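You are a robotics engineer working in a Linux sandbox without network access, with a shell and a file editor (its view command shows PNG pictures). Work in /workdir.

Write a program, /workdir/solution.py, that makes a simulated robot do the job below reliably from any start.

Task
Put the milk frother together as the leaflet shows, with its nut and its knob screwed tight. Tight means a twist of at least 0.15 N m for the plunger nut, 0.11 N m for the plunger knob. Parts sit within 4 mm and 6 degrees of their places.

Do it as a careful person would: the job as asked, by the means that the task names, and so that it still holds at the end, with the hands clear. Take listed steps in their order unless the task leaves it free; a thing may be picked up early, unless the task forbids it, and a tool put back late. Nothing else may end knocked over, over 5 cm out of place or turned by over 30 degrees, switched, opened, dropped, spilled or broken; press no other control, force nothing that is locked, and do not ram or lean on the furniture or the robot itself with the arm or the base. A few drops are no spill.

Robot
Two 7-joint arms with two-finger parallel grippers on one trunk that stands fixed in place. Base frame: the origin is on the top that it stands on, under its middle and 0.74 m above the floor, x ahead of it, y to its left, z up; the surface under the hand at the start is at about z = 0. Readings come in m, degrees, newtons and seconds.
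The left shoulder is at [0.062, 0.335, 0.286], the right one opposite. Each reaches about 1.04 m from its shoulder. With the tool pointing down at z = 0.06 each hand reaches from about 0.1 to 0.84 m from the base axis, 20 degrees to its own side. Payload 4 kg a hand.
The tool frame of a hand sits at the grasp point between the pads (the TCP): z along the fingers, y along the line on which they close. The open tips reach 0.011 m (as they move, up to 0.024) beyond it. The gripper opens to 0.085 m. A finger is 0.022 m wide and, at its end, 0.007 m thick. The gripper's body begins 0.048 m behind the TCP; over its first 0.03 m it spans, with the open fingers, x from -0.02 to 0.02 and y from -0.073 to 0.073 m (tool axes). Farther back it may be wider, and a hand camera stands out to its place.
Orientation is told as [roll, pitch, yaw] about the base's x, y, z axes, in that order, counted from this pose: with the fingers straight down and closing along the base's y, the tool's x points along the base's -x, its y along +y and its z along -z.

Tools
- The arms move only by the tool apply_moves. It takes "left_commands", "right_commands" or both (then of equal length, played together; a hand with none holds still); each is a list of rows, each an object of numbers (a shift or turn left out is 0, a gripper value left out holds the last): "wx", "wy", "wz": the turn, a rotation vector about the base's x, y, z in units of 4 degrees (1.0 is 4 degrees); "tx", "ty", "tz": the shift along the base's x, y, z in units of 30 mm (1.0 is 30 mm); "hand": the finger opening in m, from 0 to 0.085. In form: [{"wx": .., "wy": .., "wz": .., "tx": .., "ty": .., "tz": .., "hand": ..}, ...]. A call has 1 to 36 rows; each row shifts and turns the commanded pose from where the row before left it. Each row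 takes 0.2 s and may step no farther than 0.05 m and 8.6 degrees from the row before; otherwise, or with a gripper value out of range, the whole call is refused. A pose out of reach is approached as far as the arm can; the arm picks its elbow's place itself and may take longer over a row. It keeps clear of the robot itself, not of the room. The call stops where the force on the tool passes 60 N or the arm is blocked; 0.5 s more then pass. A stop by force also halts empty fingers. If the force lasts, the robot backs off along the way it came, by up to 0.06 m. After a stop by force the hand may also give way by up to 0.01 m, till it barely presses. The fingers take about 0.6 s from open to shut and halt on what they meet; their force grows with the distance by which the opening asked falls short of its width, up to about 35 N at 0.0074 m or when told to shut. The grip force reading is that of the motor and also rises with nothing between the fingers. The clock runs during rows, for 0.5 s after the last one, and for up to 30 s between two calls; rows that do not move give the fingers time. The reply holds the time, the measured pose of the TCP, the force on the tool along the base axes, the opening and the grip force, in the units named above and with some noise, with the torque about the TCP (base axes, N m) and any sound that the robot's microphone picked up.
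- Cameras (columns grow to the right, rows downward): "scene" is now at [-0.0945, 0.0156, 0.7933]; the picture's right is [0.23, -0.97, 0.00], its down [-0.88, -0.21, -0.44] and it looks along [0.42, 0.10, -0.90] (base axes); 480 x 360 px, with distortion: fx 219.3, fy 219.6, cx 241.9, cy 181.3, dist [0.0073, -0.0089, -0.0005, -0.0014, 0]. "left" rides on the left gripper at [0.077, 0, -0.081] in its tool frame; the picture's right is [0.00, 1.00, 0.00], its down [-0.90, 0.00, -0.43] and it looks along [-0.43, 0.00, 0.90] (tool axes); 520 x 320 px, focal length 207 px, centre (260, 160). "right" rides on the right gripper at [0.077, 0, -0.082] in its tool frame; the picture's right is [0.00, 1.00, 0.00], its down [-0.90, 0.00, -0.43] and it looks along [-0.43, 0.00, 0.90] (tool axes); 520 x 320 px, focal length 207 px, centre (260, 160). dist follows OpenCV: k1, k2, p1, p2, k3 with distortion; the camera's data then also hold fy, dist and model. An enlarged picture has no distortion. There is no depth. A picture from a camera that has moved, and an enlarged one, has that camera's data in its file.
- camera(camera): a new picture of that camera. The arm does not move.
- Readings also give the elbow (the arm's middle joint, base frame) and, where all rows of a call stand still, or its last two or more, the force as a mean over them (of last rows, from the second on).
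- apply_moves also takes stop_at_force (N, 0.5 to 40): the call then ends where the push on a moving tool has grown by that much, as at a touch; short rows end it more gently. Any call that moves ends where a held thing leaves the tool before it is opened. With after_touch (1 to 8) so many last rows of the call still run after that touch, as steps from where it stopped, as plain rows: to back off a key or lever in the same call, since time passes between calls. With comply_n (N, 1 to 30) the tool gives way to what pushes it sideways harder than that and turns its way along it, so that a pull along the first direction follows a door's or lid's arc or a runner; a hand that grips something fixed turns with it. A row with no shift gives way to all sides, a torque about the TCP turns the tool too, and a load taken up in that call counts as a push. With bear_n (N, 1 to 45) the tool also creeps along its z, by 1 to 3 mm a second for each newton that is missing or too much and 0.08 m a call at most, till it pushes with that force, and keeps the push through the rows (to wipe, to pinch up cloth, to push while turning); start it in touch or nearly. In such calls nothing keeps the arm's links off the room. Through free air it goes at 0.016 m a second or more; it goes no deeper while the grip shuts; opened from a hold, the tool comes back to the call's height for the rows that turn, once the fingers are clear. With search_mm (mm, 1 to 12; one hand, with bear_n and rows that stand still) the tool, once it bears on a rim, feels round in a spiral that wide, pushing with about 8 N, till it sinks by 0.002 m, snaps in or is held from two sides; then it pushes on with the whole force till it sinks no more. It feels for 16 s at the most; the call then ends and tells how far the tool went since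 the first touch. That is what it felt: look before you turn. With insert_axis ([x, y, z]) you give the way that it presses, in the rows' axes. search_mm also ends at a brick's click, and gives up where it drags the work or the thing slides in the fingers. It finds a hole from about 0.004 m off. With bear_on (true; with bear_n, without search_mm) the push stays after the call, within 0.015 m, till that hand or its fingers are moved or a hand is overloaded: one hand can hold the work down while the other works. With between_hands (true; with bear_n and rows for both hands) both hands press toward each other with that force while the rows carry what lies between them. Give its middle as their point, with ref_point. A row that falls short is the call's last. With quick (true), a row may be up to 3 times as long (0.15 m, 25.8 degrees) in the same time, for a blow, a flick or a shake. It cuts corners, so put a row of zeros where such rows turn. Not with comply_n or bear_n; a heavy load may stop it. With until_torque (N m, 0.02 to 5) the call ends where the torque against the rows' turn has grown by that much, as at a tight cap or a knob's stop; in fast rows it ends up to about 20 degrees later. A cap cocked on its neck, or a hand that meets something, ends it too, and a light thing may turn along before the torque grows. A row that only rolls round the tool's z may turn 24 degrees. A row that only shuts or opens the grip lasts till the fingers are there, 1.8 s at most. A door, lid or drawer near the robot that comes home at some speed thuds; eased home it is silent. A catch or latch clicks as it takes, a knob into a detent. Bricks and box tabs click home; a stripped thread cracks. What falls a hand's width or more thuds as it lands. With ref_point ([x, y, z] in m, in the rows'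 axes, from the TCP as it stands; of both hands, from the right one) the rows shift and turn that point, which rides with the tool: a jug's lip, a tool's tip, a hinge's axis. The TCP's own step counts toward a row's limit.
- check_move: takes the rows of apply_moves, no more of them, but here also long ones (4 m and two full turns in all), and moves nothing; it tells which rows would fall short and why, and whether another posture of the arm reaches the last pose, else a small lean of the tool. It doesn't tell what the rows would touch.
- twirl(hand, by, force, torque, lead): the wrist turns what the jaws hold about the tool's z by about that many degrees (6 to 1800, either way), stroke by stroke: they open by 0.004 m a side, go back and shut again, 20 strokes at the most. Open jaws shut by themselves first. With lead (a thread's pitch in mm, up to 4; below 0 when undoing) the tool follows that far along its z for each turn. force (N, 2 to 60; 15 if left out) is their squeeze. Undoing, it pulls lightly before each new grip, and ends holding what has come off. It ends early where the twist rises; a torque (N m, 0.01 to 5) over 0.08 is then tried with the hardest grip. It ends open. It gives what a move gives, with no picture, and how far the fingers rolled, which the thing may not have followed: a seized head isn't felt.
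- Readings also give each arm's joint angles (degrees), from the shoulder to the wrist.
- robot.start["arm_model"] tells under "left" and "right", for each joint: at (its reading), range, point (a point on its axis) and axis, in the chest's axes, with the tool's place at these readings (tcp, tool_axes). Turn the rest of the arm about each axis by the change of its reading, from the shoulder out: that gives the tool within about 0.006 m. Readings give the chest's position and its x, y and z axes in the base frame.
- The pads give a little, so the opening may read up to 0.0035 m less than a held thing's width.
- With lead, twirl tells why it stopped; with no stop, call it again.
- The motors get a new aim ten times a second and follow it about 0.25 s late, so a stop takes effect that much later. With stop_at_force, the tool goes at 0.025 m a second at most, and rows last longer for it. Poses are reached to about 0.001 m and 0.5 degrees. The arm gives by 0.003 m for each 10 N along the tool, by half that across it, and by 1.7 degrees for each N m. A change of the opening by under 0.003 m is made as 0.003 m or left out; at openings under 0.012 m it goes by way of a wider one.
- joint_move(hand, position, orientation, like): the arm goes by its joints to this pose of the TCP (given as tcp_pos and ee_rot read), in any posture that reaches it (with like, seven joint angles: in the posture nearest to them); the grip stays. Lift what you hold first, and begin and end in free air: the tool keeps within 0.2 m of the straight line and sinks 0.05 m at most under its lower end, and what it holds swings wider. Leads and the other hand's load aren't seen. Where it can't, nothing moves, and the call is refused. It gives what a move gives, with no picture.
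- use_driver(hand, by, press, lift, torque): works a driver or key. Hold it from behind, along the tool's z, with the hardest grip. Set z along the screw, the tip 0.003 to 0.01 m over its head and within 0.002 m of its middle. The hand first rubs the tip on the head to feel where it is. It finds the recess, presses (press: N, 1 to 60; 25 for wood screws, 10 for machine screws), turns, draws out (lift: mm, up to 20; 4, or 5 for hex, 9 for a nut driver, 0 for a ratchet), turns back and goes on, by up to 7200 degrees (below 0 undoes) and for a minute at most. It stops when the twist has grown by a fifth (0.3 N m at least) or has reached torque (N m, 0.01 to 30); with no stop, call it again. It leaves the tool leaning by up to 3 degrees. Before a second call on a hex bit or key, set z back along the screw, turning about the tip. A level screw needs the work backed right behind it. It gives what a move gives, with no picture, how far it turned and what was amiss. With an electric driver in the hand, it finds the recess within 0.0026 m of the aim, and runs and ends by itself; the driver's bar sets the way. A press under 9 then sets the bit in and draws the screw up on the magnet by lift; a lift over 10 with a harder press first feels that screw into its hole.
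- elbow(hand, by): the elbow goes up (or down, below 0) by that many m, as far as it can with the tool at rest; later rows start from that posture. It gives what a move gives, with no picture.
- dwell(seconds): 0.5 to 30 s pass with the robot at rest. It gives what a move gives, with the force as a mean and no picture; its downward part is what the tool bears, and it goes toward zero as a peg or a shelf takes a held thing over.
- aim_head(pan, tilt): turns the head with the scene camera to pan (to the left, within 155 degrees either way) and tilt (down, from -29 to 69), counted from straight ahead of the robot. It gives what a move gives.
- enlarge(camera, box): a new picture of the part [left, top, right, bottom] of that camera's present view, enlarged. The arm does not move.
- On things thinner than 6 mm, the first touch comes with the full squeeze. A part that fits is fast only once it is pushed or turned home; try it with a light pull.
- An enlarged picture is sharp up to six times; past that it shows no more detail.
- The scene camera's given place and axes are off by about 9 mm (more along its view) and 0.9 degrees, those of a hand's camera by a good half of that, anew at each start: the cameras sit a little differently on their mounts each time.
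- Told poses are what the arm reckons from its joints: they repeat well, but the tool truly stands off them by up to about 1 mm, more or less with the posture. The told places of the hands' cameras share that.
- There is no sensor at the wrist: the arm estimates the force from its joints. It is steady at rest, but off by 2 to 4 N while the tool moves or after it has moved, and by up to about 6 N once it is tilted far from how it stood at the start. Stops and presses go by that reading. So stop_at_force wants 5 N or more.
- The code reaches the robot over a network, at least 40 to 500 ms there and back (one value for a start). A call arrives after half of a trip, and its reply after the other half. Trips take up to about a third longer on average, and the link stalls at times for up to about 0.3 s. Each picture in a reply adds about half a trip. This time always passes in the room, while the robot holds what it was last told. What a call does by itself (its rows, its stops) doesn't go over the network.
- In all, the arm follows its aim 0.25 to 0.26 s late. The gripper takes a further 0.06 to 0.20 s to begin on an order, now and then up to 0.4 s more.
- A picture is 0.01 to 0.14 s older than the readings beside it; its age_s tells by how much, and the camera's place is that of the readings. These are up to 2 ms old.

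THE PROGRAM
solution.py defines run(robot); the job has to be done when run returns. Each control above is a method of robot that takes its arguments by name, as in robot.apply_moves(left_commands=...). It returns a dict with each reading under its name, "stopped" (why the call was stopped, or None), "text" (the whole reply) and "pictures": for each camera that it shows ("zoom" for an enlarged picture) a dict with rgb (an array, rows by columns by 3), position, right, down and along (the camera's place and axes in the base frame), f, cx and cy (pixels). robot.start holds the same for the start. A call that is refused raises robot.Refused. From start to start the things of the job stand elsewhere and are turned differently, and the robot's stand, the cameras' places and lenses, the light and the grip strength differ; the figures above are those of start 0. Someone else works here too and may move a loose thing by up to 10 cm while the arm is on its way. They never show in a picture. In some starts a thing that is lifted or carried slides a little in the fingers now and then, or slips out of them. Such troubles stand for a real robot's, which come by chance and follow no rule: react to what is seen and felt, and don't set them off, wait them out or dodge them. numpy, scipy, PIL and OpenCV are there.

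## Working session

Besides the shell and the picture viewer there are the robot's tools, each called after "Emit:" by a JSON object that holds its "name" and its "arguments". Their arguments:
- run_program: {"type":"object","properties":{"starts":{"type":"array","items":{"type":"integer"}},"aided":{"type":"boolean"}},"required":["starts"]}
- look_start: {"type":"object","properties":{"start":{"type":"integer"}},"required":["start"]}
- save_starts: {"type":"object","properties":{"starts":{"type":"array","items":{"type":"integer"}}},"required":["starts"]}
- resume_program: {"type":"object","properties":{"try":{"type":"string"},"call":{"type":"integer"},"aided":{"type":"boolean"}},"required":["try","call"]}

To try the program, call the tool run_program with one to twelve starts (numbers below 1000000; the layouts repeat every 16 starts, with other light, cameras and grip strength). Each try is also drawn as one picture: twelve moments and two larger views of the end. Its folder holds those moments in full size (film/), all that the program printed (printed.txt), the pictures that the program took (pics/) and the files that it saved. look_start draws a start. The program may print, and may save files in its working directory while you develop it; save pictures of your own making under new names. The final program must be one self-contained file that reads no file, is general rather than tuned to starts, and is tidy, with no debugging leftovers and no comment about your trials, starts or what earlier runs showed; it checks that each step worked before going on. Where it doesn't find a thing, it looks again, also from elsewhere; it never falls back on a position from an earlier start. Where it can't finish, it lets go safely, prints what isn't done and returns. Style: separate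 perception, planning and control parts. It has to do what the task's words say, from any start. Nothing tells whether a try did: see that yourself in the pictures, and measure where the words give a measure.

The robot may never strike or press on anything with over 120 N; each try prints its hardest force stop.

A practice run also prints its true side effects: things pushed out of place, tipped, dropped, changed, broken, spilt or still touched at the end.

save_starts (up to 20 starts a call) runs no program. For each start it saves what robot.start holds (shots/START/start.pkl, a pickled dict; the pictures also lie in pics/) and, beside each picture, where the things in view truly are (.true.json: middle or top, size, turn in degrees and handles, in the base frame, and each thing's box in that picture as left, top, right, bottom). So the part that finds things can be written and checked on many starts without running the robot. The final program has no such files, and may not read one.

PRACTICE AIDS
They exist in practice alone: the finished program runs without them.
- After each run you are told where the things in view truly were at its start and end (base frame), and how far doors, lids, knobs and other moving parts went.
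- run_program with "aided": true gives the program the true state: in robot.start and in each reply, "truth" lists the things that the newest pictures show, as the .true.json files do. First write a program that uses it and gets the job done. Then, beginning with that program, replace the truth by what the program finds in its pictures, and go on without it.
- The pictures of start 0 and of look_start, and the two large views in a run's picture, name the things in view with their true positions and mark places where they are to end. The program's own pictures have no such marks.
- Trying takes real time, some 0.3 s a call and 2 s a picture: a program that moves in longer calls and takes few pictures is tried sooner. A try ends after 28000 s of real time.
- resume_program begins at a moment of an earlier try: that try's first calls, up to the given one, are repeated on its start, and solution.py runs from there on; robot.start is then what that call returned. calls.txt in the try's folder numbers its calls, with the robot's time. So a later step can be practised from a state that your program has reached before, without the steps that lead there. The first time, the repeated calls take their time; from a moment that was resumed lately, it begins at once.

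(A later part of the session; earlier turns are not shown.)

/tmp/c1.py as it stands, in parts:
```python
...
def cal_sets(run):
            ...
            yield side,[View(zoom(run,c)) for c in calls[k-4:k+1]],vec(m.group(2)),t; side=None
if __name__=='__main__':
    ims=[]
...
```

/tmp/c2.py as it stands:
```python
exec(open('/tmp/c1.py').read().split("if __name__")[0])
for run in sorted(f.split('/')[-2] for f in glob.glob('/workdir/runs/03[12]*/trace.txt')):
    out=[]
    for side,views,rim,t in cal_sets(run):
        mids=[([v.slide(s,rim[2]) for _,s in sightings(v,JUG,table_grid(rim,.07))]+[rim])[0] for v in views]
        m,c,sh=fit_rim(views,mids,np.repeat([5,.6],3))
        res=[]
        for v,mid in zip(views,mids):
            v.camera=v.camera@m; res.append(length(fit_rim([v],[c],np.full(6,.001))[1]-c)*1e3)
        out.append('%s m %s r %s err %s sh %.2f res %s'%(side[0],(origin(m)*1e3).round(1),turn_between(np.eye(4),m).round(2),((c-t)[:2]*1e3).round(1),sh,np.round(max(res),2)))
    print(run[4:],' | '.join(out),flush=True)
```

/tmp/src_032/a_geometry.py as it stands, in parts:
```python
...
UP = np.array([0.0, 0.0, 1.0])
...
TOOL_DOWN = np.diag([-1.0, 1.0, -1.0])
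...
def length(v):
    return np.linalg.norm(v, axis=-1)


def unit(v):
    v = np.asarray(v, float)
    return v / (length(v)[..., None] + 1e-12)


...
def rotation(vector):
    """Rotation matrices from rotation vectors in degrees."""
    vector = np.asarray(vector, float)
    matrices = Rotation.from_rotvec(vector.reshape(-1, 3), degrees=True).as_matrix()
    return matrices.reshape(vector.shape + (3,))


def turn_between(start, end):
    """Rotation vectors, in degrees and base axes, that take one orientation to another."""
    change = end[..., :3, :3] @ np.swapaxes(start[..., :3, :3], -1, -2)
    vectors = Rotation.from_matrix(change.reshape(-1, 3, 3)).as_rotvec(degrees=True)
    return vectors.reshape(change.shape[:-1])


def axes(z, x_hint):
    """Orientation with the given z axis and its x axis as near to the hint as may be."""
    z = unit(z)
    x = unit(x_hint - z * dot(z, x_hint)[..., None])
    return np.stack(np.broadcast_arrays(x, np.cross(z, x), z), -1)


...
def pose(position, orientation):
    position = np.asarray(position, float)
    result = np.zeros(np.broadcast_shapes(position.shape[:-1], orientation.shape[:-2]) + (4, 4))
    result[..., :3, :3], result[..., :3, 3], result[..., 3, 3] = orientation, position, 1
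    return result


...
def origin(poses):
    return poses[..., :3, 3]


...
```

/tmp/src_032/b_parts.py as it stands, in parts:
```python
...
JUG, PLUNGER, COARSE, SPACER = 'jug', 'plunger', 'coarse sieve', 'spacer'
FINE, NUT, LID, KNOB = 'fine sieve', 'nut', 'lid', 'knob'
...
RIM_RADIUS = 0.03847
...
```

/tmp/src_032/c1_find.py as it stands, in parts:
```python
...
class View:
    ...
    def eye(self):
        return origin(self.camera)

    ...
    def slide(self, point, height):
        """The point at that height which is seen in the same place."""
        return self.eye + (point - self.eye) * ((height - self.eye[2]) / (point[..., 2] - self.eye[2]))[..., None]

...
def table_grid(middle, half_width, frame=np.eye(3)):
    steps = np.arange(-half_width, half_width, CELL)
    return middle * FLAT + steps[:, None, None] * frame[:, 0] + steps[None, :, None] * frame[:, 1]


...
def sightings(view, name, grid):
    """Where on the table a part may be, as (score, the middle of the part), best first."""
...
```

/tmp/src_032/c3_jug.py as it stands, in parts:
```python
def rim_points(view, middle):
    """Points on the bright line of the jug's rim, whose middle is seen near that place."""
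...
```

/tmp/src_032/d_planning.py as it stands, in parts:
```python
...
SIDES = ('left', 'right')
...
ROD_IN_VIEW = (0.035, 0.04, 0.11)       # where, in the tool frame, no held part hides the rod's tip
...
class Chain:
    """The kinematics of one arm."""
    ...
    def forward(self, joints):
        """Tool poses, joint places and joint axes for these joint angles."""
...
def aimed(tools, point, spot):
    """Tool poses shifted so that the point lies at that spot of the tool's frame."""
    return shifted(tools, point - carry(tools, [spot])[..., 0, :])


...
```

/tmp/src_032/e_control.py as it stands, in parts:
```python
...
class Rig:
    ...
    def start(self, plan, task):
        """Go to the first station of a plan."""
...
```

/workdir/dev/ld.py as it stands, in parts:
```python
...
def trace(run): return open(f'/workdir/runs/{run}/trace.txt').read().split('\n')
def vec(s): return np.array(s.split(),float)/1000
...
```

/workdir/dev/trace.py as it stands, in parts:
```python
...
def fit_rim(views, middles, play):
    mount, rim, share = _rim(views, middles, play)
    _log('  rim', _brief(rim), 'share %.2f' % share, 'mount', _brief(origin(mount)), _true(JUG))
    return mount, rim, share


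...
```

```bash
cd /workdir && time python /tmp/c2.py 2>&1 | cut -c1-200; python /tmp/j1.py | cut -c1-200
```

```text
start65 l m [ 9.1 -1.1 -5.1] r [ 0.23  0.32 -0.1 ] err [-0.2  0.2] sh 0.65 res 0.28 | r m [-4.7  5.6 11.4] r [ 0.23 -0.28  0.3 ] err [ 1.3 -1. ] sh 0.59 res 0.18
start68 l m [ 3.3 -0.  -8.3] r [ 0.2  -0.08 -0.35] err [1.1 0.6] sh 0.78 res 0.16 | r m [-1.8 -8.9  5.5] r [ 0.35 -0.16  0.1 ] err [-1.3  0.4] sh 0.76 res 0.23
start73 l m [8.  2.2 2.1] r [ 0.07  0.38 -0.44] err [-0.8 -0.5] sh 0.55 res 0.36 | r m [ 5.6 -0.  -5.1] r [ 0.29 -0.12 -0.03] err [0.6 0.2] sh 0.60 res 0.1
start74 l m [-1.6  0.9  1.3] r [ 0.58 -0.49 -0.21] err [-1.1 -0.8] sh 0.59 res 0.22 | r m [0.5 2.5 5.7] r [ 0.04 -0.39 -0.14] err [0.7 0.4] sh 0.78 res 0.11
start76 l m [ 1.9 -5.8  5.8] r [-0.17 -0.6   0.14] err [-1.   1.1] sh 0.37 res 0.73 | r m [-0.3  3.1 -4.7] r [ 0.35  0.23 -0.05] err [-0.7 -0.1] sh 0.45 res 0.3
start77 l m [-2.4 -0.2 -5.1] r [ 0.09 -0.4   0.15] err [0.  0.2] sh 0.73 res 0.34 | r m [-5.9 -1.1  1.1] r [-0.19 -0.1  -0.07] err [ 0.8 -1. ] sh 0.82 res 0.15
start32 l m [-2.7 -1.   1.9] r [ 0.24 -0.15  0.69] err [-1.2  1. ] sh 0.56 res 0.5 | r m [ 2.6 -2.6  1.4] r [ 0.2  -0.05 -0.13] err [-0.2 -1. ] sh 0.72 res 0.11
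start44 l m [-1.6  2.  -7.8] r [ 0.27 -0.95  0.22] err [-0.6  0.9] sh 0.60 res 0.29 | r m [ 2.9  3.3 -4. ] r [ 0.32  0.16 -0.01] err [-0.4 -0.1] sh 0.67 res 0.23
start48 l m [ 6.8 -2.3 -6.6] r [0.03 0.17 0.07] err [ 0.2 -1. ] sh 0.38 res 0.58 | r m [-3.   2.   3.4] r [ 0.01 -0.17 -0.47] err [-1.1  0.1] sh 0.37 res 0.63
start56 l m [  1.7  -3.9 -12.4] r [-0.1  -0.01 -0.39] err [-0.5 -0.7] sh 0.52 res 0.37 | r m [ 0.6  1.1 -5.8] r [ 0.57 -0.26  0.27] err [-1.  -0.2] sh 0.28 res 0.87
start58 l m [ 2.4 -0.2 -6.2] r [-0.07 -0.2   0.43] err [-0.6  0.4] sh 0.44 res 0.41 | r m [-5.7  4.3 14.1] r [0.27 0.41 0.38] err [-0.7 -1.8] sh 0.57 res 0.1
start61 l m [3.7 2.  1.1] r [0.28 0.04 0.12] err [-0.   0.4] sh 0.54 res 0.45 | r m [ 2.5 -1.1 -0.2] r [ 0.11 -0.15  0.4 ] err [ 0.  -1.6] sh 0.65 res 0.18
start66 l m [ 1.   2.5 -5.6] r [-0.02 -0.54 -0.72] err [-1.3 -0.5] sh 0.56 res 0.09 | r m [0.1 5.1 3.4] r [ 0.09  0.23 -0.48] err [ 0.4 -0.5] sh 0.55 res 0.17
start67 l m [-2.1  2.2 -5. ] r [-0.1  -0.29 -0.41] err [-0.7  1.4] sh 0.65 res 0.19 | r m [ 2.8 -1.8  0.1] r [-0.03 -0.53  0.31] err [0.2 0. ] sh 0.72 res 0.15
start69 l m [-0.6 -0.7 -0.5] r [ 0.58 -0.18  0.15] err [ 0.3 -0.7] sh 0.62 res 0.31 | r m [-0.   1.7 -7.9] r [-0.74  0.04  0.25] err [-0.8  0.3] sh 0.66 res 0.24
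start70 l m [ 1.2  0.7 -6.8] r [-0.32  0.03 -0.04] err [-3.3 -1.6] sh 0.35 res 0.75 | r m [ 3.6  0.4 -9.5] r [ 0.18 -0.19  0.01] err [ 0.6 -0. ] sh 0.46 res 0.32
start76 l m [ 2.  -5.1  6. ] r [ 0.04 -0.67  0.18] err [-1.  1.] sh 0.40 res 0.46 | r m [-0.8  3.8 -4.4] r [0.5  0.31 0.02] err [-0.5 -0.2] sh 0.42 res 0.3
start84 l m [ 1.   4.9 -4.5] r [ 0.59 -0.86 -0.26] err [-0.2  0.2] sh 0.20 res 0.3 | r m [ 1.2 -2.9  7.5] r [ 0.25 -0.17 -0.39] err [-1.2 -0.7] sh 0.56 res 0.27
[[-175. -126. -175.    2. -175. -117. -175.]
 [ 175.  126.  175.  145.  175.  117.  175.]]
1775
028_start32 put the spacer d left [-14.   6.  -3. 126. -50.  32. -95.] [  24.   30.    0.   89.   24.   87. -141.] dev 0.085 sink 0.041   
028_start36 look round left [ 14.  51.   2.  39.  -2.  90. -87.] [123.  -3.   0. 123.  -0.  60. 147.] dev 0.261 sink 0.000   via
028_start37 look round left [-27.  -4.   7. 112.   1.  72. 154.] [123. -16.   0. 115.   0.  81. 147.] dev 0.191 sink 0.000   
028_start37 look round left [120. -15.  -3. 115.  -1.  80. 148.] [-31.   0.   0. 102.   0.  78.  31.] dev 0.203 sink 0.000   
028_start38 reach the knob left [ -33.    6.    3.   90.   -0.   84. -144.] [ 72.  21.   0.  93.   0.  66. -87.] dev 0.170 sink 0.000   
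028_start41 look round left [-29.  -4.   6. 112.   1.  72.  94.] [126. -15.   0. 115.  -0.  80. 144.] dev 0.201 sink 0.000   
028_start41 look round left [122. -15.  -3. 115.  -1.  80. 145.] [-26.   3.   0.  99.  -0.  78. 146.] dev 0.207 sink 0.000   
028_start41 look round left [123. -15.  -2. 114.  -0.  80. 145.] [-26.   3.   0.  99.  -0.  78. 146.] dev 0.206 sink 0.000   
029_start37 reach the spacer left [ 91. -13. 117. 101.  12.  74.  24.] [78. 20.  0. 94.  0. 65. 27.] dev 0.193 sink 0.000   
029_start42 look round left [122. -12.  -5. 112.  -1.  79. 113.] [-42.   7.   0.  95.   0.  78.  42.] dev 0.272 sink 0.000   
029_start42 look round left [-40.   7.   3.  95.  -0.  78.  43.] [81. 22.  0. 75.  0. 83. 69.] dev 0.224 sink 0.000   
029_start42 look round left [101. -15.  -3. 115.  -1.  81.  77.] [-34.   6.   0.  96.   0.  78. -26.] dev 0.187 sink 0.000   
029_start42 look round left [-29.   6.   6.  96.  -1.  78. -24.] [81. 22.  0. 75.  0. 83. 69.] dev 0.196 sink 0.000   
029_start42 look round left [102. -16.  -2. 115.  -0.  81.  76.] [-34.   6.   0.  96.   0.  78. -26.] dev 0.184 sink 0.000   
029_start42 look round left [-30.   6.   5.  96.  -1.  78. -24.] [81. 22.  0. 75.  0. 83. 69.] dev 0.196 sink 0.000   
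029_start42 look round left [101. -15.  -2. 115.  -1.  81.  77.] [-34.   6.   0.  96.   0.  78. -26.] dev 0.185 sink 0.000   
029_start42 look round left [-30.   6.   5.  96.  -0.  78. -25.] [81. 22.  0. 75.  0. 83. 69.] dev 0.198 sink 0.000   
031_start65 reach the lid left [-33.  -4.   2. 112.   0.  72. -25.] [  67.   40.    0.   62.    0.   79. -112.] dev 0.195 sink 0.000   
031_start73 topple it right [ 54.  45.  -3.  38.   2.  97. 124.] [ 35.  17.   0. 118.  82. -37. -54.] dev 0.242 sink 0.005 REFUSED  
031_start74 topple it left [  37.   18.    2.  110.   40.   63. -118.] [-44.  34.   0. 121. -34.  90. -14.] dev 0.098 sink 0.067   
031_start74 reach the coarse left [ -4.   7.  -1. 113.  -5.  68. -24.] [-49.  37.   0. 105. 149. -97. -20.] dev 0.379 sink 0.022   
031_start74 reach the coarse left [-52.  47. -31.  80. 155. -88. 126.] [  3.  19.   0.  96.  -0.  65. 147.] dev 0.348 sink 0.002   
031_start77 topple it right [ 52.  43.  -2.  65. -32.  53.  67.] [ 21.  34.   0. 124. -69.  77. -22.] dev 0.063 sink 0.055   
032_start48 put the spacer d left [-19.   7.  -8. 125. -49.  32. -96.] [-27.  16.   0. 121. 128. -63. -49.] dev 0.233 sink 0.016 REFUSED  
032_start48 put the spacer d left [ -34.   -4.    1.  112.    0.   72. -145.] [-27.  16.   0. 121. 128. -63. -49.] dev 0.307 sink 0.000 REFUSED  
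032_start48 put the spacer d left [ -34.   -4.    1.  112.    0.   72. -144.] [-27.  16.   0. 121. 128. -63. -49.] dev 0.307 sink 0.000 REFUSED  
032_start48 put the spacer d left [ -34.   -4.    1.  112.    0.   73. -145.] [-27.  16.   0. 121. 128. -63. -49.] dev 0.311 sink 0.000 REFUSED  
032_start61 put the knob dow right [ 69.  27.   8.  89.  23.  57. 126.] [ 35.  35.   0.  96. -36.  91. 146.] dev 0.079 sink 0.061   
032_start61 put the knob dow right [ 82.  14.  -5. 106.  18.  65.  67.] [ 22.  30.   0. 124. 116. -75. -27.] dev 0.229 sink 0.030 REFUSED  
032_start61 put the knob dow right [50.  6.  0. 90.  0. 84. 70.] [ 22.  30.   0. 124. 116. -75. -27.] dev 0.309 sink 0.017 REFUSED  
032_start61 put the knob dow right [50.  7.  0. 90. -0. 84. 70.] [ 22.  30.   0. 124. 116. -75. -27.] dev 0.308 sink 0.017 REFUSED  
032_start84 put the plunger  left [-39.  18.   0. 110. -24. 101. -42.] [ 23.   9.   0. 119. 139. -86. -43.] dev 0.391 sink 0.115 REFUSED  
032_start84 put the plunger  left [-15.   7.   1.  90.  -0.  84. -45.] [ 23.   9.   0. 119. 139. -86. -43.] dev 0.377 sink 0.000 REFUSED  
032_start84 put the plunger  left [-15.   6.   1.  90.  -0.  83. -45.] [ 23.   9.   0. 119. 139. -86. -43.] dev 0.374 sink 0.000 REFUSED  
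032_start84 put the plunger  left [-15.   7.   0.  90.   0.  84. -44.] [ 23.   9.   0. 119. 139. -86. -43.] dev 0.375 sink 0.000 REFUSED  
real	0m21.743s
user	0m21.718s
sys	0m0.202s
```

```bash
cd /workdir && cat > /tmp/c3.py <<'EOF'
exec(open('/tmp/c1.py').read().split("if __name__")[0])
for run in ('032_start70','032_start76','032_start56','032_start48'):
  for side,views,rim,t in cal_sets(run):
    mids=[([v.slide(s,rim[2]) for _,s in sightings(v,JUG,table_grid(rim,.07))]+[rim])[0] for v in views]
    m,c,sh=fit_rim(views,mids,np.repeat([5,.6],3))
    print(run,side,'mount',origin(m)*1e3,turn_between(np.eye(4),m),'err',(c-t)[:2]*1e3)
    for v,mid in zip(views,mids):
        v.camera=v.camera@m
        pts=rim_points(v,c)
        def f(p):
            q=v.slide(pts,c[2]+p[2]/1e3); return (length(q[:,:2]-c[:2]-p[:2]/1e3)-RIM_RADIUS)/.0002
        r=least_squares(f,np.zeros(3),loss='cauchy')
        print('    n',len(pts),'inl',(np.abs(f(r.x))<2).sum(),'rms %.2f'%np.sqrt(np.mean(np.minimum(f(r.x)**2,4))*.04),'xyz',r.x,'eye',(v.eye-c)*1e3)
EOF
python /tmp/c3.py; grep -n "go left\|calibrate" runs/032_start70/trace.txt | head -12 | cut -c1-220
```

```text
032_start70 left mount [ 1.18  0.65 -6.85] [-0.32  0.03 -0.04] err [-3.29 -1.61]
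    n 112 inl 110 rms 0.15 xyz [-0.01 -0.01 -0.65] eye [ -7.35 -30.99 272.16]
    n 107 inl 100 rms 0.17 xyz [-0.13  0.27 -0.58] eye [  7.97 -11.86 187.77]
    n 83 inl 57 rms 0.26 xyz [-0.06 -0.79 -0.35] eye [ 69.03  52.61 187.36]
    n 102 inl 88 rms 0.21 xyz [-0.39  0.8  -0.5 ] eye [ 69.33 -41.58 187.86]
    n 85 inl 81 rms 0.14 xyz [ 0.03 -0.34  0.03] eye [ 21.94  42.13 242.87]
032_start70 right mount [ 3.57  0.43 -9.49] [ 0.18 -0.19  0.01] err [ 0.56 -0.02]
    n 70 inl 67 rms 0.15 xyz [-0.12 -0.22 -0.64] eye [ 10.85  37.14 275.56]
    n 95 inl 92 rms 0.17 xyz [-0.02  0.06 -0.12] eye [ -5.25  19.84 189.12]
    n 75 inl 60 rms 0.24 xyz [-0.5  -0.21  1.14] eye [-68.07 -44.43 190.86]
    n 79 inl 63 rms 0.25 xyz [ 0.04  0.19 -0.05] eye [-71.55  48.47 189.12]
    n 96 inl 89 rms 0.18 xyz [ 0.03  0.01 -0.53] eye [-23.83 -37.04 245.16]
032_start76 left mount [ 2.04 -5.07  5.98] [ 0.04 -0.67  0.18] err [-1.03  1.04]
    n 93 inl 86 rms 0.18 xyz [-0.19 -0.   -0.46] eye [ 46.12 -27.02 258.32]
    n 91 inl 91 rms 0.15 xyz [ 0.04 -0.03  0.29] eye [ 37.08  -3.49 173.73]
    n 80 inl 58 rms 0.26 xyz [ 0.07  0.18 -0.41] eye [ 13.19  81.51 173.83]
    n 83 inl 75 rms 0.19 xyz [0.16 0.1  0.56] eye [ 94.64  34.96 173.32]
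    n 86 inl 71 rms 0.22 xyz [ 0.11 -0.3  -1.02] eye [ -0.59  36.43 228.42]
032_start76 right mount [-0.77  3.82 -4.42] [0.5  0.31 0.02] err [-0.5  -0.19]
    n 74 inl 57 rms 0.24 xyz [-0.22 -0.23 -0.74] eye [ 16.3   32.21 271.04]
    n 95 inl 87 rms 0.17 xyz [-0.05 -0.1  -0.43] eye [ -1.62  14.87 188.12]
    n 82 inl 76 rms 0.20 xyz [0.07 0.09 0.4 ] eye [-73.91 -29.43 187.64]
    n 85 inl 55 rms 0.28 xyz [-0.12  0.26  0.42] eye [-47.57  63.7  186.93]
    n 120 inl 110 rms 0.18 xyz [ 0.   -0.01 -0.87] eye [-23.29 -26.76 241.94]
032_start56 left mount [  1.72  -3.85 -12.45] [-0.1  -0.01 -0.39] err [-0.51 -0.7 ]
    n 99 inl 99 rms 0.12 xyz [ 0.11  0.09 -0.57] eye [-33.61 -20.56 275.52]
    n 119 inl 116 rms 0.14 xyz [ 0.02  0.   -0.34] eye [ -6.99 -21.71 190.56]
    n 81 inl 60 rms 0.26 xyz [-0.26 -0.1   0.33] eye [ 87.3  -19.11 190.58]
    n 101 inl 85 rms 0.21 xyz [ 0.04 -0.23  0.32] eye [ 25.61 -83.96 189.1 ]
    n 81 inl 81 rms 0.16 xyz [0.23 0.12 0.71] eye [ 50.5   13.69 245.81]
032_start56 right mount [ 0.58  1.11 -5.8 ] [ 0.57 -0.26  0.27] err [-1.01 -0.22]
    n 83 inl 80 rms 0.16 xyz [-0.1  -0.13 -0.36] eye [ 19.48  32.68 272.51]
    n 110 inl 105 rms 0.20 xyz [-0.01  0.09  0.05] eye [  1.36  18.57 187.21]
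    n 91 inl 83 rms 0.20 xyz [-0.12 -0.15  0.5 ] eye [-73.75 -28.73 186.21]
    n 66 inl 56 rms 0.19 xyz [-0.27  1.15  0.73] eye [-49.73  63.33 187.41]
    n 107 inl 107 rms 0.15 xyz [ 0.01 -0.03 -0.24] eye [-24.47 -29.72 241.9 ]
032_start48 left mount [ 6.77 -2.33 -6.63] [0.03 0.17 0.07] err [ 0.19 -0.99]
    n 114 inl 112 rms 0.13 xyz [-0.02 -0.01 -0.28] eye [ 32.01 -17.49 271.18]
    n 90 inl 82 rms 0.20 xyz [-0.04  0.05 -0.2 ] eye [ 21.51   3.67 186.16]
    n 62 inl 52 rms 0.25 xyz [-0.07  0.74  0.37] eye [-21.9   83.31 185.72]
    n 52 inl 50 rms 0.18 xyz [0.36 0.31 1.03] eye [ 67.66  64.09 186.1 ]
    n 79 inl 67 rms 0.22 xyz [ 0.01 -0.2   0.27] eye [-27.92  42.34 240.77]
032_start48 right mount [-3.    2.02  3.35] [ 0.01 -0.17 -0.47] err [-1.1   0.11]
    n 97 inl 90 rms 0.19 xyz [0.04 0.04 0.01] eye [ 33.     9.63 263.97]
    n 98 inl 88 rms 0.20 xyz [-0.02 -0.09 -0.25] eye [  7.5   10.96 179.25]
    n 79 inl 50 rms 0.27 xyz [-0.68  0.42  0.99] eye [-74.46  25.25 179.63]
    n 75 inl 64 rms 0.22 xyz [-0.2  -0.51  0.33] eye [ 12.28  74.03 179.44]
    n 118 inl 105 rms 0.20 xyz [ 0.07  0.04 -0.36] eye [-33.35  -6.74 234.95]
13:   1    1.3     . go left [437.8 637.8 360. ] tilt 179.7 -> None | at [437.3 637.6 360.1] tilt 179.6 open 0.0853 grip 0.0 F [ 0.1  2.2 -1.5] Tz 0.04 q [ -27.   24.   21.   66.   -9.   91. -134.]
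22:   6    2.6     > calibrate left
31:  11   23.7       . go left [264.4 215.6 300. ] tilt 180.0 -> None | at [264.1 215.8 299.6] tilt 179.9 open 0.0853 grip 0.0 F [ 0.2  0.9 -1.5] Tz 0.07 q [ 28.  -9.  -1. 116.  -0.  73.  76.]
32:  13   25.9       . go left [238.5 235.  215. ] tilt 180.0 -> None | at [238.2 235.2 214.8] tilt 179.7 open 0.0853 grip 0.1 F [ 0.3  2.6 -1.6] Tz 0.0 q [ 23.  -8.  -4. 132.  -1.  55.  49.]
33:  15   28.8       . go left [247.3 257.3 215. ] tilt 180.0 -> None | at [247.7 257.7 215. ] tilt 179.9 open 0.0853 grip 0.1 F [ 0.1  0.3 -1.4] Tz 0.2 q [ 14.  -8.  -6. 132.  -1.  55.   6.]
34:  17   31.7       . go left [247.3  96.7 215. ] tilt 180.0 -> None | at [246.6  96.2 215.1] tilt 179.9 open 0.0853 grip 0.0 F [-0.2  1.  -1.2] Tz -0.01 q [ 35.   6. -18. 119.   2.  55. -79.]
35:  19   34.1       . go left [237.1 140.7 270. ] tilt 180.0 -> None | at [237.5 140.9 270.3] tilt 179.8 open 0.0853 grip 0.0 F [ 2.   0.4 -0.9] Tz -0.02 q [  32.   -4.  -14.  117.   -1.   66. -110.]
37:  20   34.1     > calibrate right
73:  42   75.0         . go left [320. 275. 241.] tilt 180.0 -> None | at [320.  275.1 241.5] tilt 179.9 open 0.0264 grip 0.0 F [-0.5  2.7 -1.4] Tz -0.02 q [  10.   -1.   -2.  120.   -0.   60. -116.]
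79:  46   81.3         . go left [318.3 269.1 171. ] tilt 180.0 -> None | at [319.5 269.2 171.7] tilt 179.7 open 0.0264 grip 0.0 F [-0.7  0.9 -1.1] Tz 0.17 q [  10.    6.   -2.  129.    0.   45. -103.]
83:  49   88.0         . go left [318.3 269.1 310. ] tilt 180.0 -> None | at [318.  268.9 310.7] tilt 179.7 open 0.0055 grip 38.3 F [-0.1  1.7 -1.7] Tz -0.04 q [  10.   -5.   -2.  111.   -0.   74. -102.]
105:  56   97.5       . go left [245.6 169.7 264. ] tilt 179.7 -> None | at [246.3 169.8 263.9] tilt 179.7 open 0.0055 grip 38.1 F [ 0.7  1.7 -2.7] Tz -0.04 q [ 40.  -6.   0. 120.  -0.  65. -70.]
```

```bash
cd /workdir && cat > /tmp/c4.py <<'EOF'
exec(open('/workdir/dev/ld.py').read())
np.set_printoptions(precision=2,suppress=True,linewidth=200)
seat=pose([.077,0,-.081],axes(np.array([-.43,0,.9]),np.array([0,1.,0])))
rim=np.array([0,0,.115])
def eff(cam,point):
    "change of a point's camera-frame-seen place (base axes) per mount value"
    lever=point-origin(cam); R=cam[:3,:3]
    return np.c_[R, np.array([np.cross(R[:,i],lever) for i in range(3)]).T*np.radians(1)*1000]
def analyse(design,sxy=.3,sz=.5):
    rows=[];W=[]
    for yaw,*spot in design:
        tool=aimed(pose(rim,rotation(yaw*UP)@TOOL_DOWN),rim,spot); cam=tool@seat
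        J=np.c_[eff(cam,rim),-np.eye(3)[:,:2]]
        ray=unit(rim-origin(cam)); A=np.r_[np.eye(3)[:2]-np.outer(ray[:2]/ray[2],UP),[UP]]
        rows.append(A@J); W+= [1/sxy,1/sxy,1/sz]
    J=np.concatenate(rows)*np.array(W)[:,None]
    C=np.linalg.inv(J.T@J+np.diag([1/25]*3+[1/.36]*3+[0,0]))
    sd=lambda A: np.sqrt(np.diag(A@C[:6,:6]@A.T))
    I=np.eye(4); held=eff(seat,np.array([0,0,.025])); rod=eff(seat,np.array(ROD_IN_VIEW)); lying=eff(seat,np.array([0,0,.105]))
    def flat(A,p): ray=unit(np.array(p)-origin(seat)); return (np.eye(3)[:2]-np.outer(ray[:2]/ray[2],UP))@A
    print('jug',np.sqrt(np.diag(C))[6:],'rot',np.sqrt(np.diag(C))[3:6],'held',sd(held),'lying',sd(flat(lying,(0,0,.105))),'rod-held',sd(flat(rod,ROD_IN_VIEW)-flat(held,(0,0,.025))),'rod-lying',sd(flat(rod,ROD_IN_VIEW)-flat(lying,(0,0,.105))))
now=((0, 0.04, 0, 0.185), (30, 0.06, 0, 0.1), (80, 0.04, 0.07, 0.1),(130, 0.04, -0.07, 0.1), (170, 0.04, 0, 0.155))
analyse(now)
analyse(((0,.04,0,.185),(30,.06,0,.1),(80,.04,-.07,.1),(130,.04,.07,.1),(170,.04,0,.155)))
analyse(((0,.04,0,.185),(0,.04,0,.07),(90,.04,-.05,.08),(90,.04,.05,.08),(180,.04,0,.07),(180,.04,0,.185)))
analyse(((0,.04,0,.185),(0,.04,0,.07),(120,.04,-.05,.08),(120,.04,.05,.08),(240,.04,0,.07),(240,.04,0,.185)))
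analyse(((0,.04,0,.2),(0,.02,0,.06),(90,.02,-.05,.08),(90,.02,.05,.08),(180,.02,0,.06),(180,.04,0,.2)))
analyse(((0,.04,0,.185),(0,.03,0,.06),(120,.03,0,.06),(240,.03,0,.06),(240,.04,0,.185)))
analyse(((0,.04,0,.185),(0,.03,0,.06),(60,.03,.05,.08),(120,.03,-.05,.08),(180,.03,0,.06),(240,.03,0,.06),(240,.04,0,.185)))
EOF
python /tmp/c4.py; grep -n "held \|lying \|standing rod" runs/032_start70/trace.txt | cut -c1-210 | head -60
```

```text
jug [0.17 0.17] rot [0.21 0.19 0.17] held [0.43 0.44 0.26] lying [0.17 0.25] rod-held [0.26 0.32] rod-lying [0.14 0.12]
jug [0.16 0.17] rot [0.21 0.19 0.16] held [0.44 0.4  0.27] lying [0.17 0.21] rod-held [0.25 0.3 ] rod-lying [0.13 0.12]
jug [0.13 0.13] rot [0.13 0.16 0.21] held [0.25 0.29 0.22] lying [0.14 0.2 ] rod-held [0.22 0.25] rod-lying [0.16 0.14]
jug [0.13 0.13] rot [0.14 0.16 0.21] held [0.25 0.28 0.22] lying [0.13 0.2 ] rod-held [0.23 0.25] rod-lying [0.16 0.14]
jug [0.13 0.13] rot [0.12 0.18 0.2 ] held [0.25 0.23 0.21] lying [0.13 0.17] rod-held [0.22 0.2 ] rod-lying [0.16 0.14]
jug [0.14 0.14] rot [0.13 0.32 0.52] held [0.24 0.37 0.25] lying [0.14 0.37] rod-held [0.44 0.36] rod-lying [0.41 0.36]
jug [0.12 0.12] rot [0.13 0.17 0.21] held [0.21 0.22 0.2 ] lying [0.12 0.18] rod-held [0.23 0.22] rod-lying [0.17 0.15]
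75:  43   75.0             lying plunger [318.3 269.1  10. ] tilt 0.0 score 0.77 truth centre [0.32, 0.273, 0.085] yaw -90.0
86:  50   88.0               held plunger [318.5 269.3 165.7] tilt 0.5 in tool [  1.2   0.5 145. ] tilt 179.7 moved [0.4 2.  0.3] score 0.65 truth centre [0.319, 0.273, 0.24] yaw -90.0
101:  53   91.4               held plunger [171.4 216.5 169.9] tilt 0.0 in tool [  1.2   1.2 145. ] tilt 179.7 moved [ 0.4 -0.6  0.1] score 0.52 truth centre [0.175, 0.219, 0.245] yaw -150.0
116:  61  108.3             standing rod end [248.2 168.3  14. ] moved [ 0.2 -0.8 -0. ] score 0.68 truth centre [0.251, 0.17, 0.089] yaw -150.0
132:  66  117.1             lying coarse sieve [352.7 381.   10. ] tilt 0.0 score 0.68 truth centre [0.354, 0.382, 0.016] yaw 93.0
144:  73  132.2               held coarse sieve [352.7 382.2 211.8] tilt 0.2 in tool [ 1.3  0.9 28.5] tilt 179.8 moved [0.1 1.9 0.3] score 0.53 truth centre [0.353, 0.383, 0.218] yaw 95.0
159:  76  137.7               standing rod end [247.8 167.8  14. ] moved [-0.6 -1.6 -0. ] score 0.66 truth centre [0.251, 0.17, 0.089] yaw -150.0
165:  77  137.7                 held coarse sieve [204.8 197.  245.8] tilt 0.2 in tool [ 0.6  1.9 28.2] tilt 179.8 moved [-0.5 -1.1  0.4] score 0.54 truth centre [0.207, 0.2, 0.252] yaw -10.0
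185:  87  157.5             standing rod end [247.8 167.7  14. ] moved [-0.6 -1.7  0. ] score 0.76 truth centre [0.251, 0.17, 0.089] yaw -150.0
201:  93  168.3             lying spacer [233.  462.9   0. ] tilt 0.0 score 0.60 truth centre [0.236, 0.466, 0.006] yaw -40.0
211:  99  181.4             lying spacer [237.8 464.6   0. ] tilt 0.0 score 0.63 truth centre [0.236, 0.466, 0.006] yaw -40.0
222: 106  196.4               held spacer [216.1 505.9 214.1] tilt 0.9 in tool [11.4  1.2 24.1] tilt 150.3 moved [-1.4  3.8  1. ] score 0.63 truth centre [0.214, 0.504, 0.218] yaw -39.0
237: 109  202.1               standing rod end [250.8 165.8  14. ] moved [-0.8 -1.2 -0. ] score 0.69 truth centre [0.251, 0.17, 0.089] yaw -150.0
243: 110  202.1                 held spacer [237.  211.3 250.6] tilt 0.1 in tool [11.4  1.9 24.2] tilt 150.3 moved [ 0.4 -0.5 -0. ] score 0.74 truth centre [0.235, 0.213, 0.254] yaw -114.0
255: 116  212.1               standing rod end [250.8 165.9  14. ] moved [-0.8 -1.2 -0. ] score 0.69 truth centre [0.251, 0.17, 0.089] yaw -150.0
261: 117  212.1                 held spacer [236.5 211.7 250.6] tilt 0.2 in tool [11.2  1.9 23.8] tilt 150.3 moved [ 0.  -0.1  0.4] score 0.74 truth centre [0.234, 0.213, 0.254] yaw -114.0
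273: 123  221.6               standing rod end [250.6 165.7  14. ] moved [-1.  -1.3 -0. ] score 0.68 truth centre [0.251, 0.17, 0.089] yaw -150.0
279: 124  221.6                 held spacer [236.5 211.  250.4] tilt 0.1 in tool [11.4  1.9 24.2] tilt 150.3 moved [-0.  -0.  -0.3] score 0.74 truth centre [0.234, 0.213, 0.254] yaw -114.0
290: 130  231.0               standing rod end [250.5 165.9  14. ] moved [-1.1 -1.1  0. ] score 0.69 truth centre [0.251, 0.17, 0.089] yaw -150.0
296: 131  231.0                 held spacer [235.6 210.8 250.9] tilt 0.4 in tool [11.1  1.9 23.8] tilt 150.3 moved [-0.   0.   0.4] score 0.74 truth centre [0.234, 0.213, 0.254] yaw -114.0
308: 137  240.2               standing rod end [250.7 166.   14. ] moved [-0.9 -1.  -0. ] score 0.69 truth centre [0.251, 0.17, 0.089] yaw -150.0
314: 138  240.2                 held spacer [235.7 210.9 250.3] tilt 0.1 in tool [11.3  1.8 24.1] tilt 150.3 moved [-0.1  0.1 -0.3] score 0.74 truth centre [0.234, 0.213, 0.254] yaw -114.0
327: 144  249.9               standing rod end [250.7 165.9  14. ] moved [-0.9 -1.1  0. ] score 0.68 truth centre [0.251, 0.17, 0.089] yaw -150.0
333: 145  249.9                 held spacer [236.  211.8 250.6] tilt 0.1 in tool [11.3  2.  24.3] tilt 150.3 moved [ 0.1 -0.1 -0.2] score 0.74 truth centre [0.234, 0.214, 0.254] yaw -114.0
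381: 165  290.2             lying spacer [266.2 267.8  10. ] tilt 0.0 score 0.66 truth centre [0.265, 0.267, 0.016] yaw -119.0
392: 172  304.1               held spacer [267.7 267.  215.7] tilt 0.0 in tool [-0.5  1.1 25. ] tilt 179.8 moved [1.4 0.3 0.2] score 0.72 truth centre [0.266, 0.267, 0.221] yaw -119.0
407: 175  308.2               standing rod end [251.7 170.2  14. ] moved [-0.8 -1.6  0. ] score 0.79 truth centre [0.251, 0.17, 0.089] yaw -150.0
413: 176  308.2                 held spacer [204.4 142.9 248.7] tilt 0.3 in tool [-0.6  1.2 25.6] tilt 179.8 moved [ 0.1 -0.1 -0.6] score 0.68 truth centre [0.203, 0.143, 0.254] yaw -149.0
434: 186  327.4             standing rod end [252.1 171.7  14. ] moved [-0.4 -0.1  0. ] score 0.79 truth centre [0.251, 0.172, 0.089] yaw -150.0
450: 192  335.1             lying fine sieve [183.9 385.9  10. ] tilt 0.0 score 0.67 truth centre [0.185, 0.39, 0.016] yaw -14.0
462: 199  348.0               held fine sieve [222.8 406.1 208. ] tilt 0.4 in tool [10.6  1.8 29.7] tilt 149.9 moved [ 2.1 -1.   1.2] score 0.55 truth centre [0.222, 0.41, 0.213] yaw -14.0
480: 203  354.0               standing rod end [250.3 167.3  14. ] moved [-0.4 -0.6  0. ] score 0.69 truth centre [0.251, 0.172, 0.089] yaw -150.0
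486: 204  354.0                 held fine sieve [250.1 214.6 246.2] tilt 0.1 in tool [10.4  1.7 29.5] tilt 149.9 moved [-0.   0.1  0.2] score 0.64 truth centre [0.25, 0.218, 0.251] yaw -14.0
498: 210  364.0               standing rod end [250.1 167.3  14. ] moved [-0.6 -0.6  0. ] score 0.68 truth centre [0.251, 0.172, 0.089] yaw -150.0
504: 211  364.0                 held fine sieve [250.  214.4 246.9] tilt 0.3 in tool [10.4  2.1 29.6] tilt 149.9 moved [ 0.1 -0.3 -0. ] score 0.63 truth centre [0.25, 0.218, 0.251] yaw -14.0
516: 217  373.7               standing rod end [250.2 167.5  14. ] moved [-0.5 -0.4  0. ] score 0.68 truth centre [0.251, 0.172, 0.089] yaw -150.0
522: 218  373.7                 held fine sieve [249.7 215.  246.2] tilt 0.2 in tool [10.1  1.9 29.1] tilt 149.9 moved [-0.1  0.1  0.6] score 0.63 truth centre [0.249, 0.218, 0.251] yaw -14.0
633: 250  434.1             lying fine sieve [267.7 299.1  10. ] tilt 0.0 score 0.67 truth centre [0.267, 0.299, 0.016] yaw -14.0
644: 257  448.4               held fine sieve [267.5 297.7 210.4] tilt 0.0 in tool [-1.1  0.6 29.3] tilt 180.0 moved [ 0.  -1.7 -0.8] score 0.57 truth centre [0.267, 0.299, 0.217] yaw -14.0
662: 261  454.5               standing rod end [250.8 170.4  14. ] moved [-1.3 -1.5  0. ] score 0.81 truth centre [0.25, 0.171, 0.089] yaw -144.0
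668: 262  454.5                 held fine sieve [205.3 196.9 244.1] tilt 0.2 in tool [-1.   0.4 29.7] tilt 180.0 moved [ 0.   0.3 -0.5] score 0.60 truth centre [0.206, 0.197, 0.251] yaw -44.0
688: 272  473.9             standing rod end [252.3 171.6  14. ] moved [ 0.3 -0.3  0. ] score 0.82 truth centre [0.252, 0.172, 0.089] yaw -143.0
704: 278  482.5             lying nut [241.6   8.6  10. ] tilt 0.0 score 0.63 truth centre [0.241, 0.009, 0.017] yaw -153.0
715: 285  496.9               held nut [242.3   7.9 213.8] tilt 0.1 in tool [ 0.3  0.5 26.3] tilt 179.8 moved [ 0.1 -0.6 -0.3] score 0.72 truth centre [0.242, 0.008, 0.221] yaw -153.0
730: 288  500.7               standing rod end [252.4 171.9  14. ] moved [0. 0. 0.] score 0.79 truth centre [0.252, 0.172, 0.089] yaw -143.0
736: 289  500.7                 held nut [199.7 175.9 248. ] tilt 0.1 in tool [ 0.4  0.6 26.5] tilt 179.8 moved [ 0.1 -0.  -0.2] score 0.68 truth centre [0.199, 0.176, 0.255] yaw -122.0
756: 299  519.9             standing rod end [252.3 171.5  14. ] moved [-0.1 -0.4  0. ] score 0.79 truth centre [0.252, 0.172, 0.089] yaw -143.0
775: 304  527.4               standing rod end [252.7 171.9  14. ] moved [0.3 0.  0. ] score 0.76 truth centre [0.252, 0.172, 0.089] yaw -143.0
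790: 311  539.9                 held plunger with its sieves [253.1 171.7 164. ] tilt 0.1 in tool [ -0.7   0.4 146.3] tilt 179.9 moved [ 0.4 -0.9 -1. ] score 0.64 
828: 321  562.3           lying plunger with its sieves [201.3  -2.3  10. ] tilt 0.0 score 0.61 
842: 331  579.3           standing rod end [204.5  -1.3  10. ] moved [3.3 1.  0. ] score 0.71 truth centre [0.205, -0.002, 0.085] yaw -164.0
941: 379  711.6           standing rod end [206.9  -3.4  10. ] moved [ 5.6 -1.1  0. ] score 0.48 truth centre [0.205, -0.003, 0.085] yaw -179.0
1006: 430  782.6             lying plunger with its sieves [208.2  -3.7  10. ] tilt 0.0 score 0.64 
1021: 437  794.8               held plunger with its sieves [209.   -4.1 163.8] tilt 0.0 in tool [ -0.2   1.5 146.7] tilt 179.9 moved [ 1.2 -0.4 -1.1] score 0.65 
1043: 441  800.0               held plunger with its sieves [173.3 120.9 168.5] tilt 0.3 in tool [ -0.5   1.  146.1] tilt 179.9 moved [-0.5 -0.3  0.6] score 0.62 
1072: 449  817.1             standing rod end [252.3 171.1  14. ] moved [-0.4  0.   0. ] score 0.80 truth centre [0.252, 0.171, 0.089] yaw 146.0
1088: 454  824.3             lying lid [317.1  42.7  10. ] tilt 0.0 score 0.65 truth centre [0.316, 0.043, 0.024] yaw -90.0
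1099: 461  838.0               held lid [317.8  42.3 199.2] tilt 0.5 in tool [ 0.1  0.7 40.9] tilt 179.8 moved [ 0.7 -0.6 -0.6] score 0.55 truth centre [0.317, 0.043, 0.213] yaw -90.0
1118: 464  841.1               standing rod end [252.5 171.   14. ] moved [-0. -0.  0.] score 0.78 truth centre [0.252, 0.171, 0.089] yaw 146.0
1124: 465  841.1                 held lid [214.5 135.3 233.2] tilt 0.3 in tool [-0.9  1.3 40.9] tilt 179.8 moved [ 0.6 -1.1 -0. ] score 0.57 truth centre [0.213, 0.136, 0.247] yaw -61.0
```

```bash
cd /workdir && cat > /tmp/k1.py <<'EOF'
exec(open('/workdir/dev/ld.py').read())
np.set_printoptions(precision=2,suppress=True,linewidth=200)
st=pickle.load(open(glob.glob('/workdir/shots/*/start.pkl')[0],'rb'))
ch={s:Chain(st,s) for s in SIDES}
seat=pose([.077,0,-.081],axes(np.array([-.43,0,.9]),np.array([0,1.,0])))
HH={COARSE:.0055,FINE:.0055,SPACER:.0055,NUT:.007,LID:.0135,KNOB:.013,PLUNGER:.075,'rod end':.15}
def data(run):
    q={};side=None;D={s:[] for s in SIDES}
    for l in trace(run):
        m=re.search(r'\. \w+ (left|right) .* q \[(.*?)\]',l)
        if m: q[m.group(1)]=np.array(m.group(2).split(),float)
        m=re.search(r'> (?:see_\w+|inspect|nut_gap) (left|right)',l)
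        if m: side=m.group(1)
        m=re.search(r' (lying|held|standing) (coarse sieve|fine sieve|spacer|nut|lid|knob|rod end|plunger) \[(.*?)\] (?:tilt (\S+))?.* score (\S+) truth centre (\[.*?\])',l)
        if m and float(m.group(5))>.5 and float(m.group(4) or 0)<1.5 and side in q:
            if m.group(1)=='standing' and m.group(2)!='rod end': continue
            if m.group(2)==KNOB and m.group(1)=='lying': continue
            p=vec(m.group(3)); t=np.array(eval(m.group(6))); e=(t-p)[:2]*1e3
            if length(e)>6: continue
            if m.group(2)=='rod end': p=p+.15*UP
            if any(np.abs(q[side]-d[0]).max()<3 and length(p-d[1])<.01 for d in D[side]): continue
            D[side].append((q[side],p,e,m.group(1)))
    return D
def rows(side,d):
    q,p,e,kind=d; tool,pts,dirs=ch[side].forward(q); cam=tool@seat; ray=unit(p-origin(cam))
    A=np.eye(3)[:2]-(0 if kind=='held' else np.outer(ray[:2]/ray[2],UP))
    J=np.cross(dirs,p-pts).T*np.radians(1)*1e3
    R=cam[:3,:3]; M=np.c_[R,np.array([np.cross(R[:,i],p-origin(cam)) for i in range(3)]).T*np.radians(1)*1e3]
    B=np.c_[np.eye(3),np.array([np.cross(np.eye(3)[i],p-origin(tool)) for i in range(3)]).T*np.radians(1)*1e3]
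    return A@J,A@M,A@B,e
def solve(X,y,prior):
    C=np.linalg.inv(X.T@X/.16+np.diag(1/np.array(prior)**2)); v=C@X.T@y/.16
    H=X@C@X.T/.16; r=y-X@v
    return v,np.sqrt(np.mean(r**2)),np.sqrt(np.mean((r/(1-np.diag(H)))**2))
tot=[]
for run in sorted(f.split('/')[-2] for f in glob.glob('/workdir/runs/03[012]*/trace.txt')):
    D=data(run)
    for s in SIDES:
        if len(D[s])<12: continue
        J,M,B,e=(np.concatenate(x) for x in zip(*(rows(s,d) for d in D[s])))
        pm=[1,1,1,.4,.4,.4]
        a=solve(M,e,pm); b=solve(np.c_[B,M],e,[1,1,1,.2,.2,.2]+pm); c=solve(np.c_[J,M],e,[.12]*7+pm)
        tot.append((a[2],b[2],c[2]))
        print(run[4:],s[0],len(D[s]),'raw %.2f mount %.2f base %.2f joints %.2f'%(np.sqrt(np.mean(e**2)),a[2],b[2],c[2]),'dq',c[0][:7],'mrot',c[0][10:])
print(np.mean(tot,0))
EOF
python /tmp/k1.py
```

```text
start46 l 25 raw 0.46 mount 0.50 base 0.50 joints 0.48 dq [ 0.05  0.07 -0.06  0.    0.03 -0.01 -0.02] mrot [ 0.01  0.09 -0.23]
start49 l 20 raw 0.77 mount 0.60 base 0.58 joints 0.60 dq [ 0.04 -0.04  0.04  0.04  0.05 -0.07 -0.03] mrot [ 0.18  0.06 -0.2 ]
start49 r 14 raw 0.88 mount 0.63 base 0.38 joints 0.44 dq [-0.02 -0.02  0.04  0.12  0.02 -0.01 -0.02] mrot [-0.01 -0.09  0.14]
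start51 l 19 raw 0.96 mount 0.51 base 0.36 joints 0.37 dq [-0.    0.03 -0.03 -0.05  0.15 -0.04 -0.01] mrot [-0.12  0.08 -0.1 ]
start51 r 12 raw 0.97 mount 0.76 base 0.54 joints 0.51 dq [-0.06 -0.04  0.03  0.07  0.03  0.06  0.01] mrot [-0.03 -0.1  -0.24]
start65 l 23 raw 0.75 mount 0.83 base 0.45 joints 0.43 dq [-0.06 -0.21 -0.03 -0.06  0.07  0.01  0.01] mrot [ 0.16 -0.09  0.18]
start68 l 18 raw 1.11 mount 0.82 base 0.40 joints 0.41 dq [ 0.03 -0.01 -0.1   0.07 -0.05  0.06  0.01] mrot [-0.3   0.1   0.24]
start68 r 17 raw 0.92 mount 0.50 base 0.46 joints 0.48 dq [ 0.02  0.06  0.06 -0.02  0.07 -0.02  0.05] mrot [ 0.09  0.16 -0.36]
start73 r 23 raw 0.62 mount 0.44 base 0.45 joints 0.47 dq [-0.02  0.02 -0.01 -0.03 -0.01  0.06  0.02] mrot [0.01 0.15 0.04]
start44 l 17 raw 0.46 mount 0.48 base 0.32 joints 0.35 dq [-0.01 -0.   -0.02 -0.01 -0.04 -0.04 -0.01] mrot [0.11 0.06 0.04]
start44 r 14 raw 0.34 mount 0.35 base 0.35 joints 0.39 dq [-0.03 -0.04 -0.02  0.   -0.02 -0.    0.  ] mrot [ 0.1   0.05 -0.  ]
start56 l 23 raw 0.76 mount 0.57 base 0.50 joints 0.48 dq [-0.02  0.02  0.03  0.08  0.02 -0.05 -0.  ] mrot [0.09 0.08 0.08]
start56 r 13 raw 0.45 mount 0.50 base 0.39 joints 0.42 dq [ 0.03 -0.    0.13  0.   -0.04 -0.04  0.03] mrot [ 0.1  -0.01 -0.4 ]
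start61 r 20 raw 0.79 mount 0.76 base 0.35 joints 0.35 dq [-0.   -0.04 -0.03 -0.03 -0.01 -0.09  0.01] mrot [ 0.2   0.03 -0.09]
start66 l 18 raw 0.57 mount 0.46 base 0.37 joints 0.37 dq [-0.02  0.04  0.02 -0.02  0.   -0.06 -0.02] mrot [ 0.04  0.1  -0.1 ]
start66 r 14 raw 0.88 mount 0.53 base 0.44 joints 0.46 dq [ 0.01 -0.04  0.01  0.04 -0.1   0.02 -0.03] mrot [-0.06 -0.33 -0.15]
start67 l 21 raw 0.85 mount 0.65 base 0.35 joints 0.54 dq [ 0.03  0.08 -0.06 -0.04 -0.07 -0.09  0.01] mrot [ 0.09 -0.13 -0.07]
start67 r 14 raw 0.58 mount 0.57 base 0.55 joints 0.57 dq [-0.06 -0.08 -0.04  0.11 -0.03 -0.02  0.02] mrot [ 0.09  0.15 -0.21]
start69 l 22 raw 0.67 mount 0.55 base 0.35 joints 0.41 dq [ 0.07  0.    0.03 -0.01  0.07  0.1  -0.03] mrot [-0.13  0.18 -0.13]
start70 l 23 raw 2.22 mount 1.70 base 0.98 joints 0.57 dq [ 0.02  0.02 -0.26 -0.19  0.5   0.07 -0.01] mrot [0.21 0.21 0.43]
start70 r 21 raw 0.81 mount 0.58 base 0.35 joints 0.39 dq [ 0.02 -0.11 -0.02  0.09  0.    0.02  0.  ] mrot [-0.06  0.01  0.16]
start76 l 15 raw 0.99 mount 0.84 base 0.40 joints 0.35 dq [ 0.02 -0.   -0.06 -0.05 -0.02 -0.05 -0.02] mrot [-0.14  0.18  0.07]
start76 r 18 raw 0.47 mount 0.42 base 0.36 joints 0.36 dq [-0.03  0.12  0.02 -0.05 -0.07 -0.05  0.02] mrot [-0.18  0.1  -0.09]
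[0.63 0.44 0.44]
```

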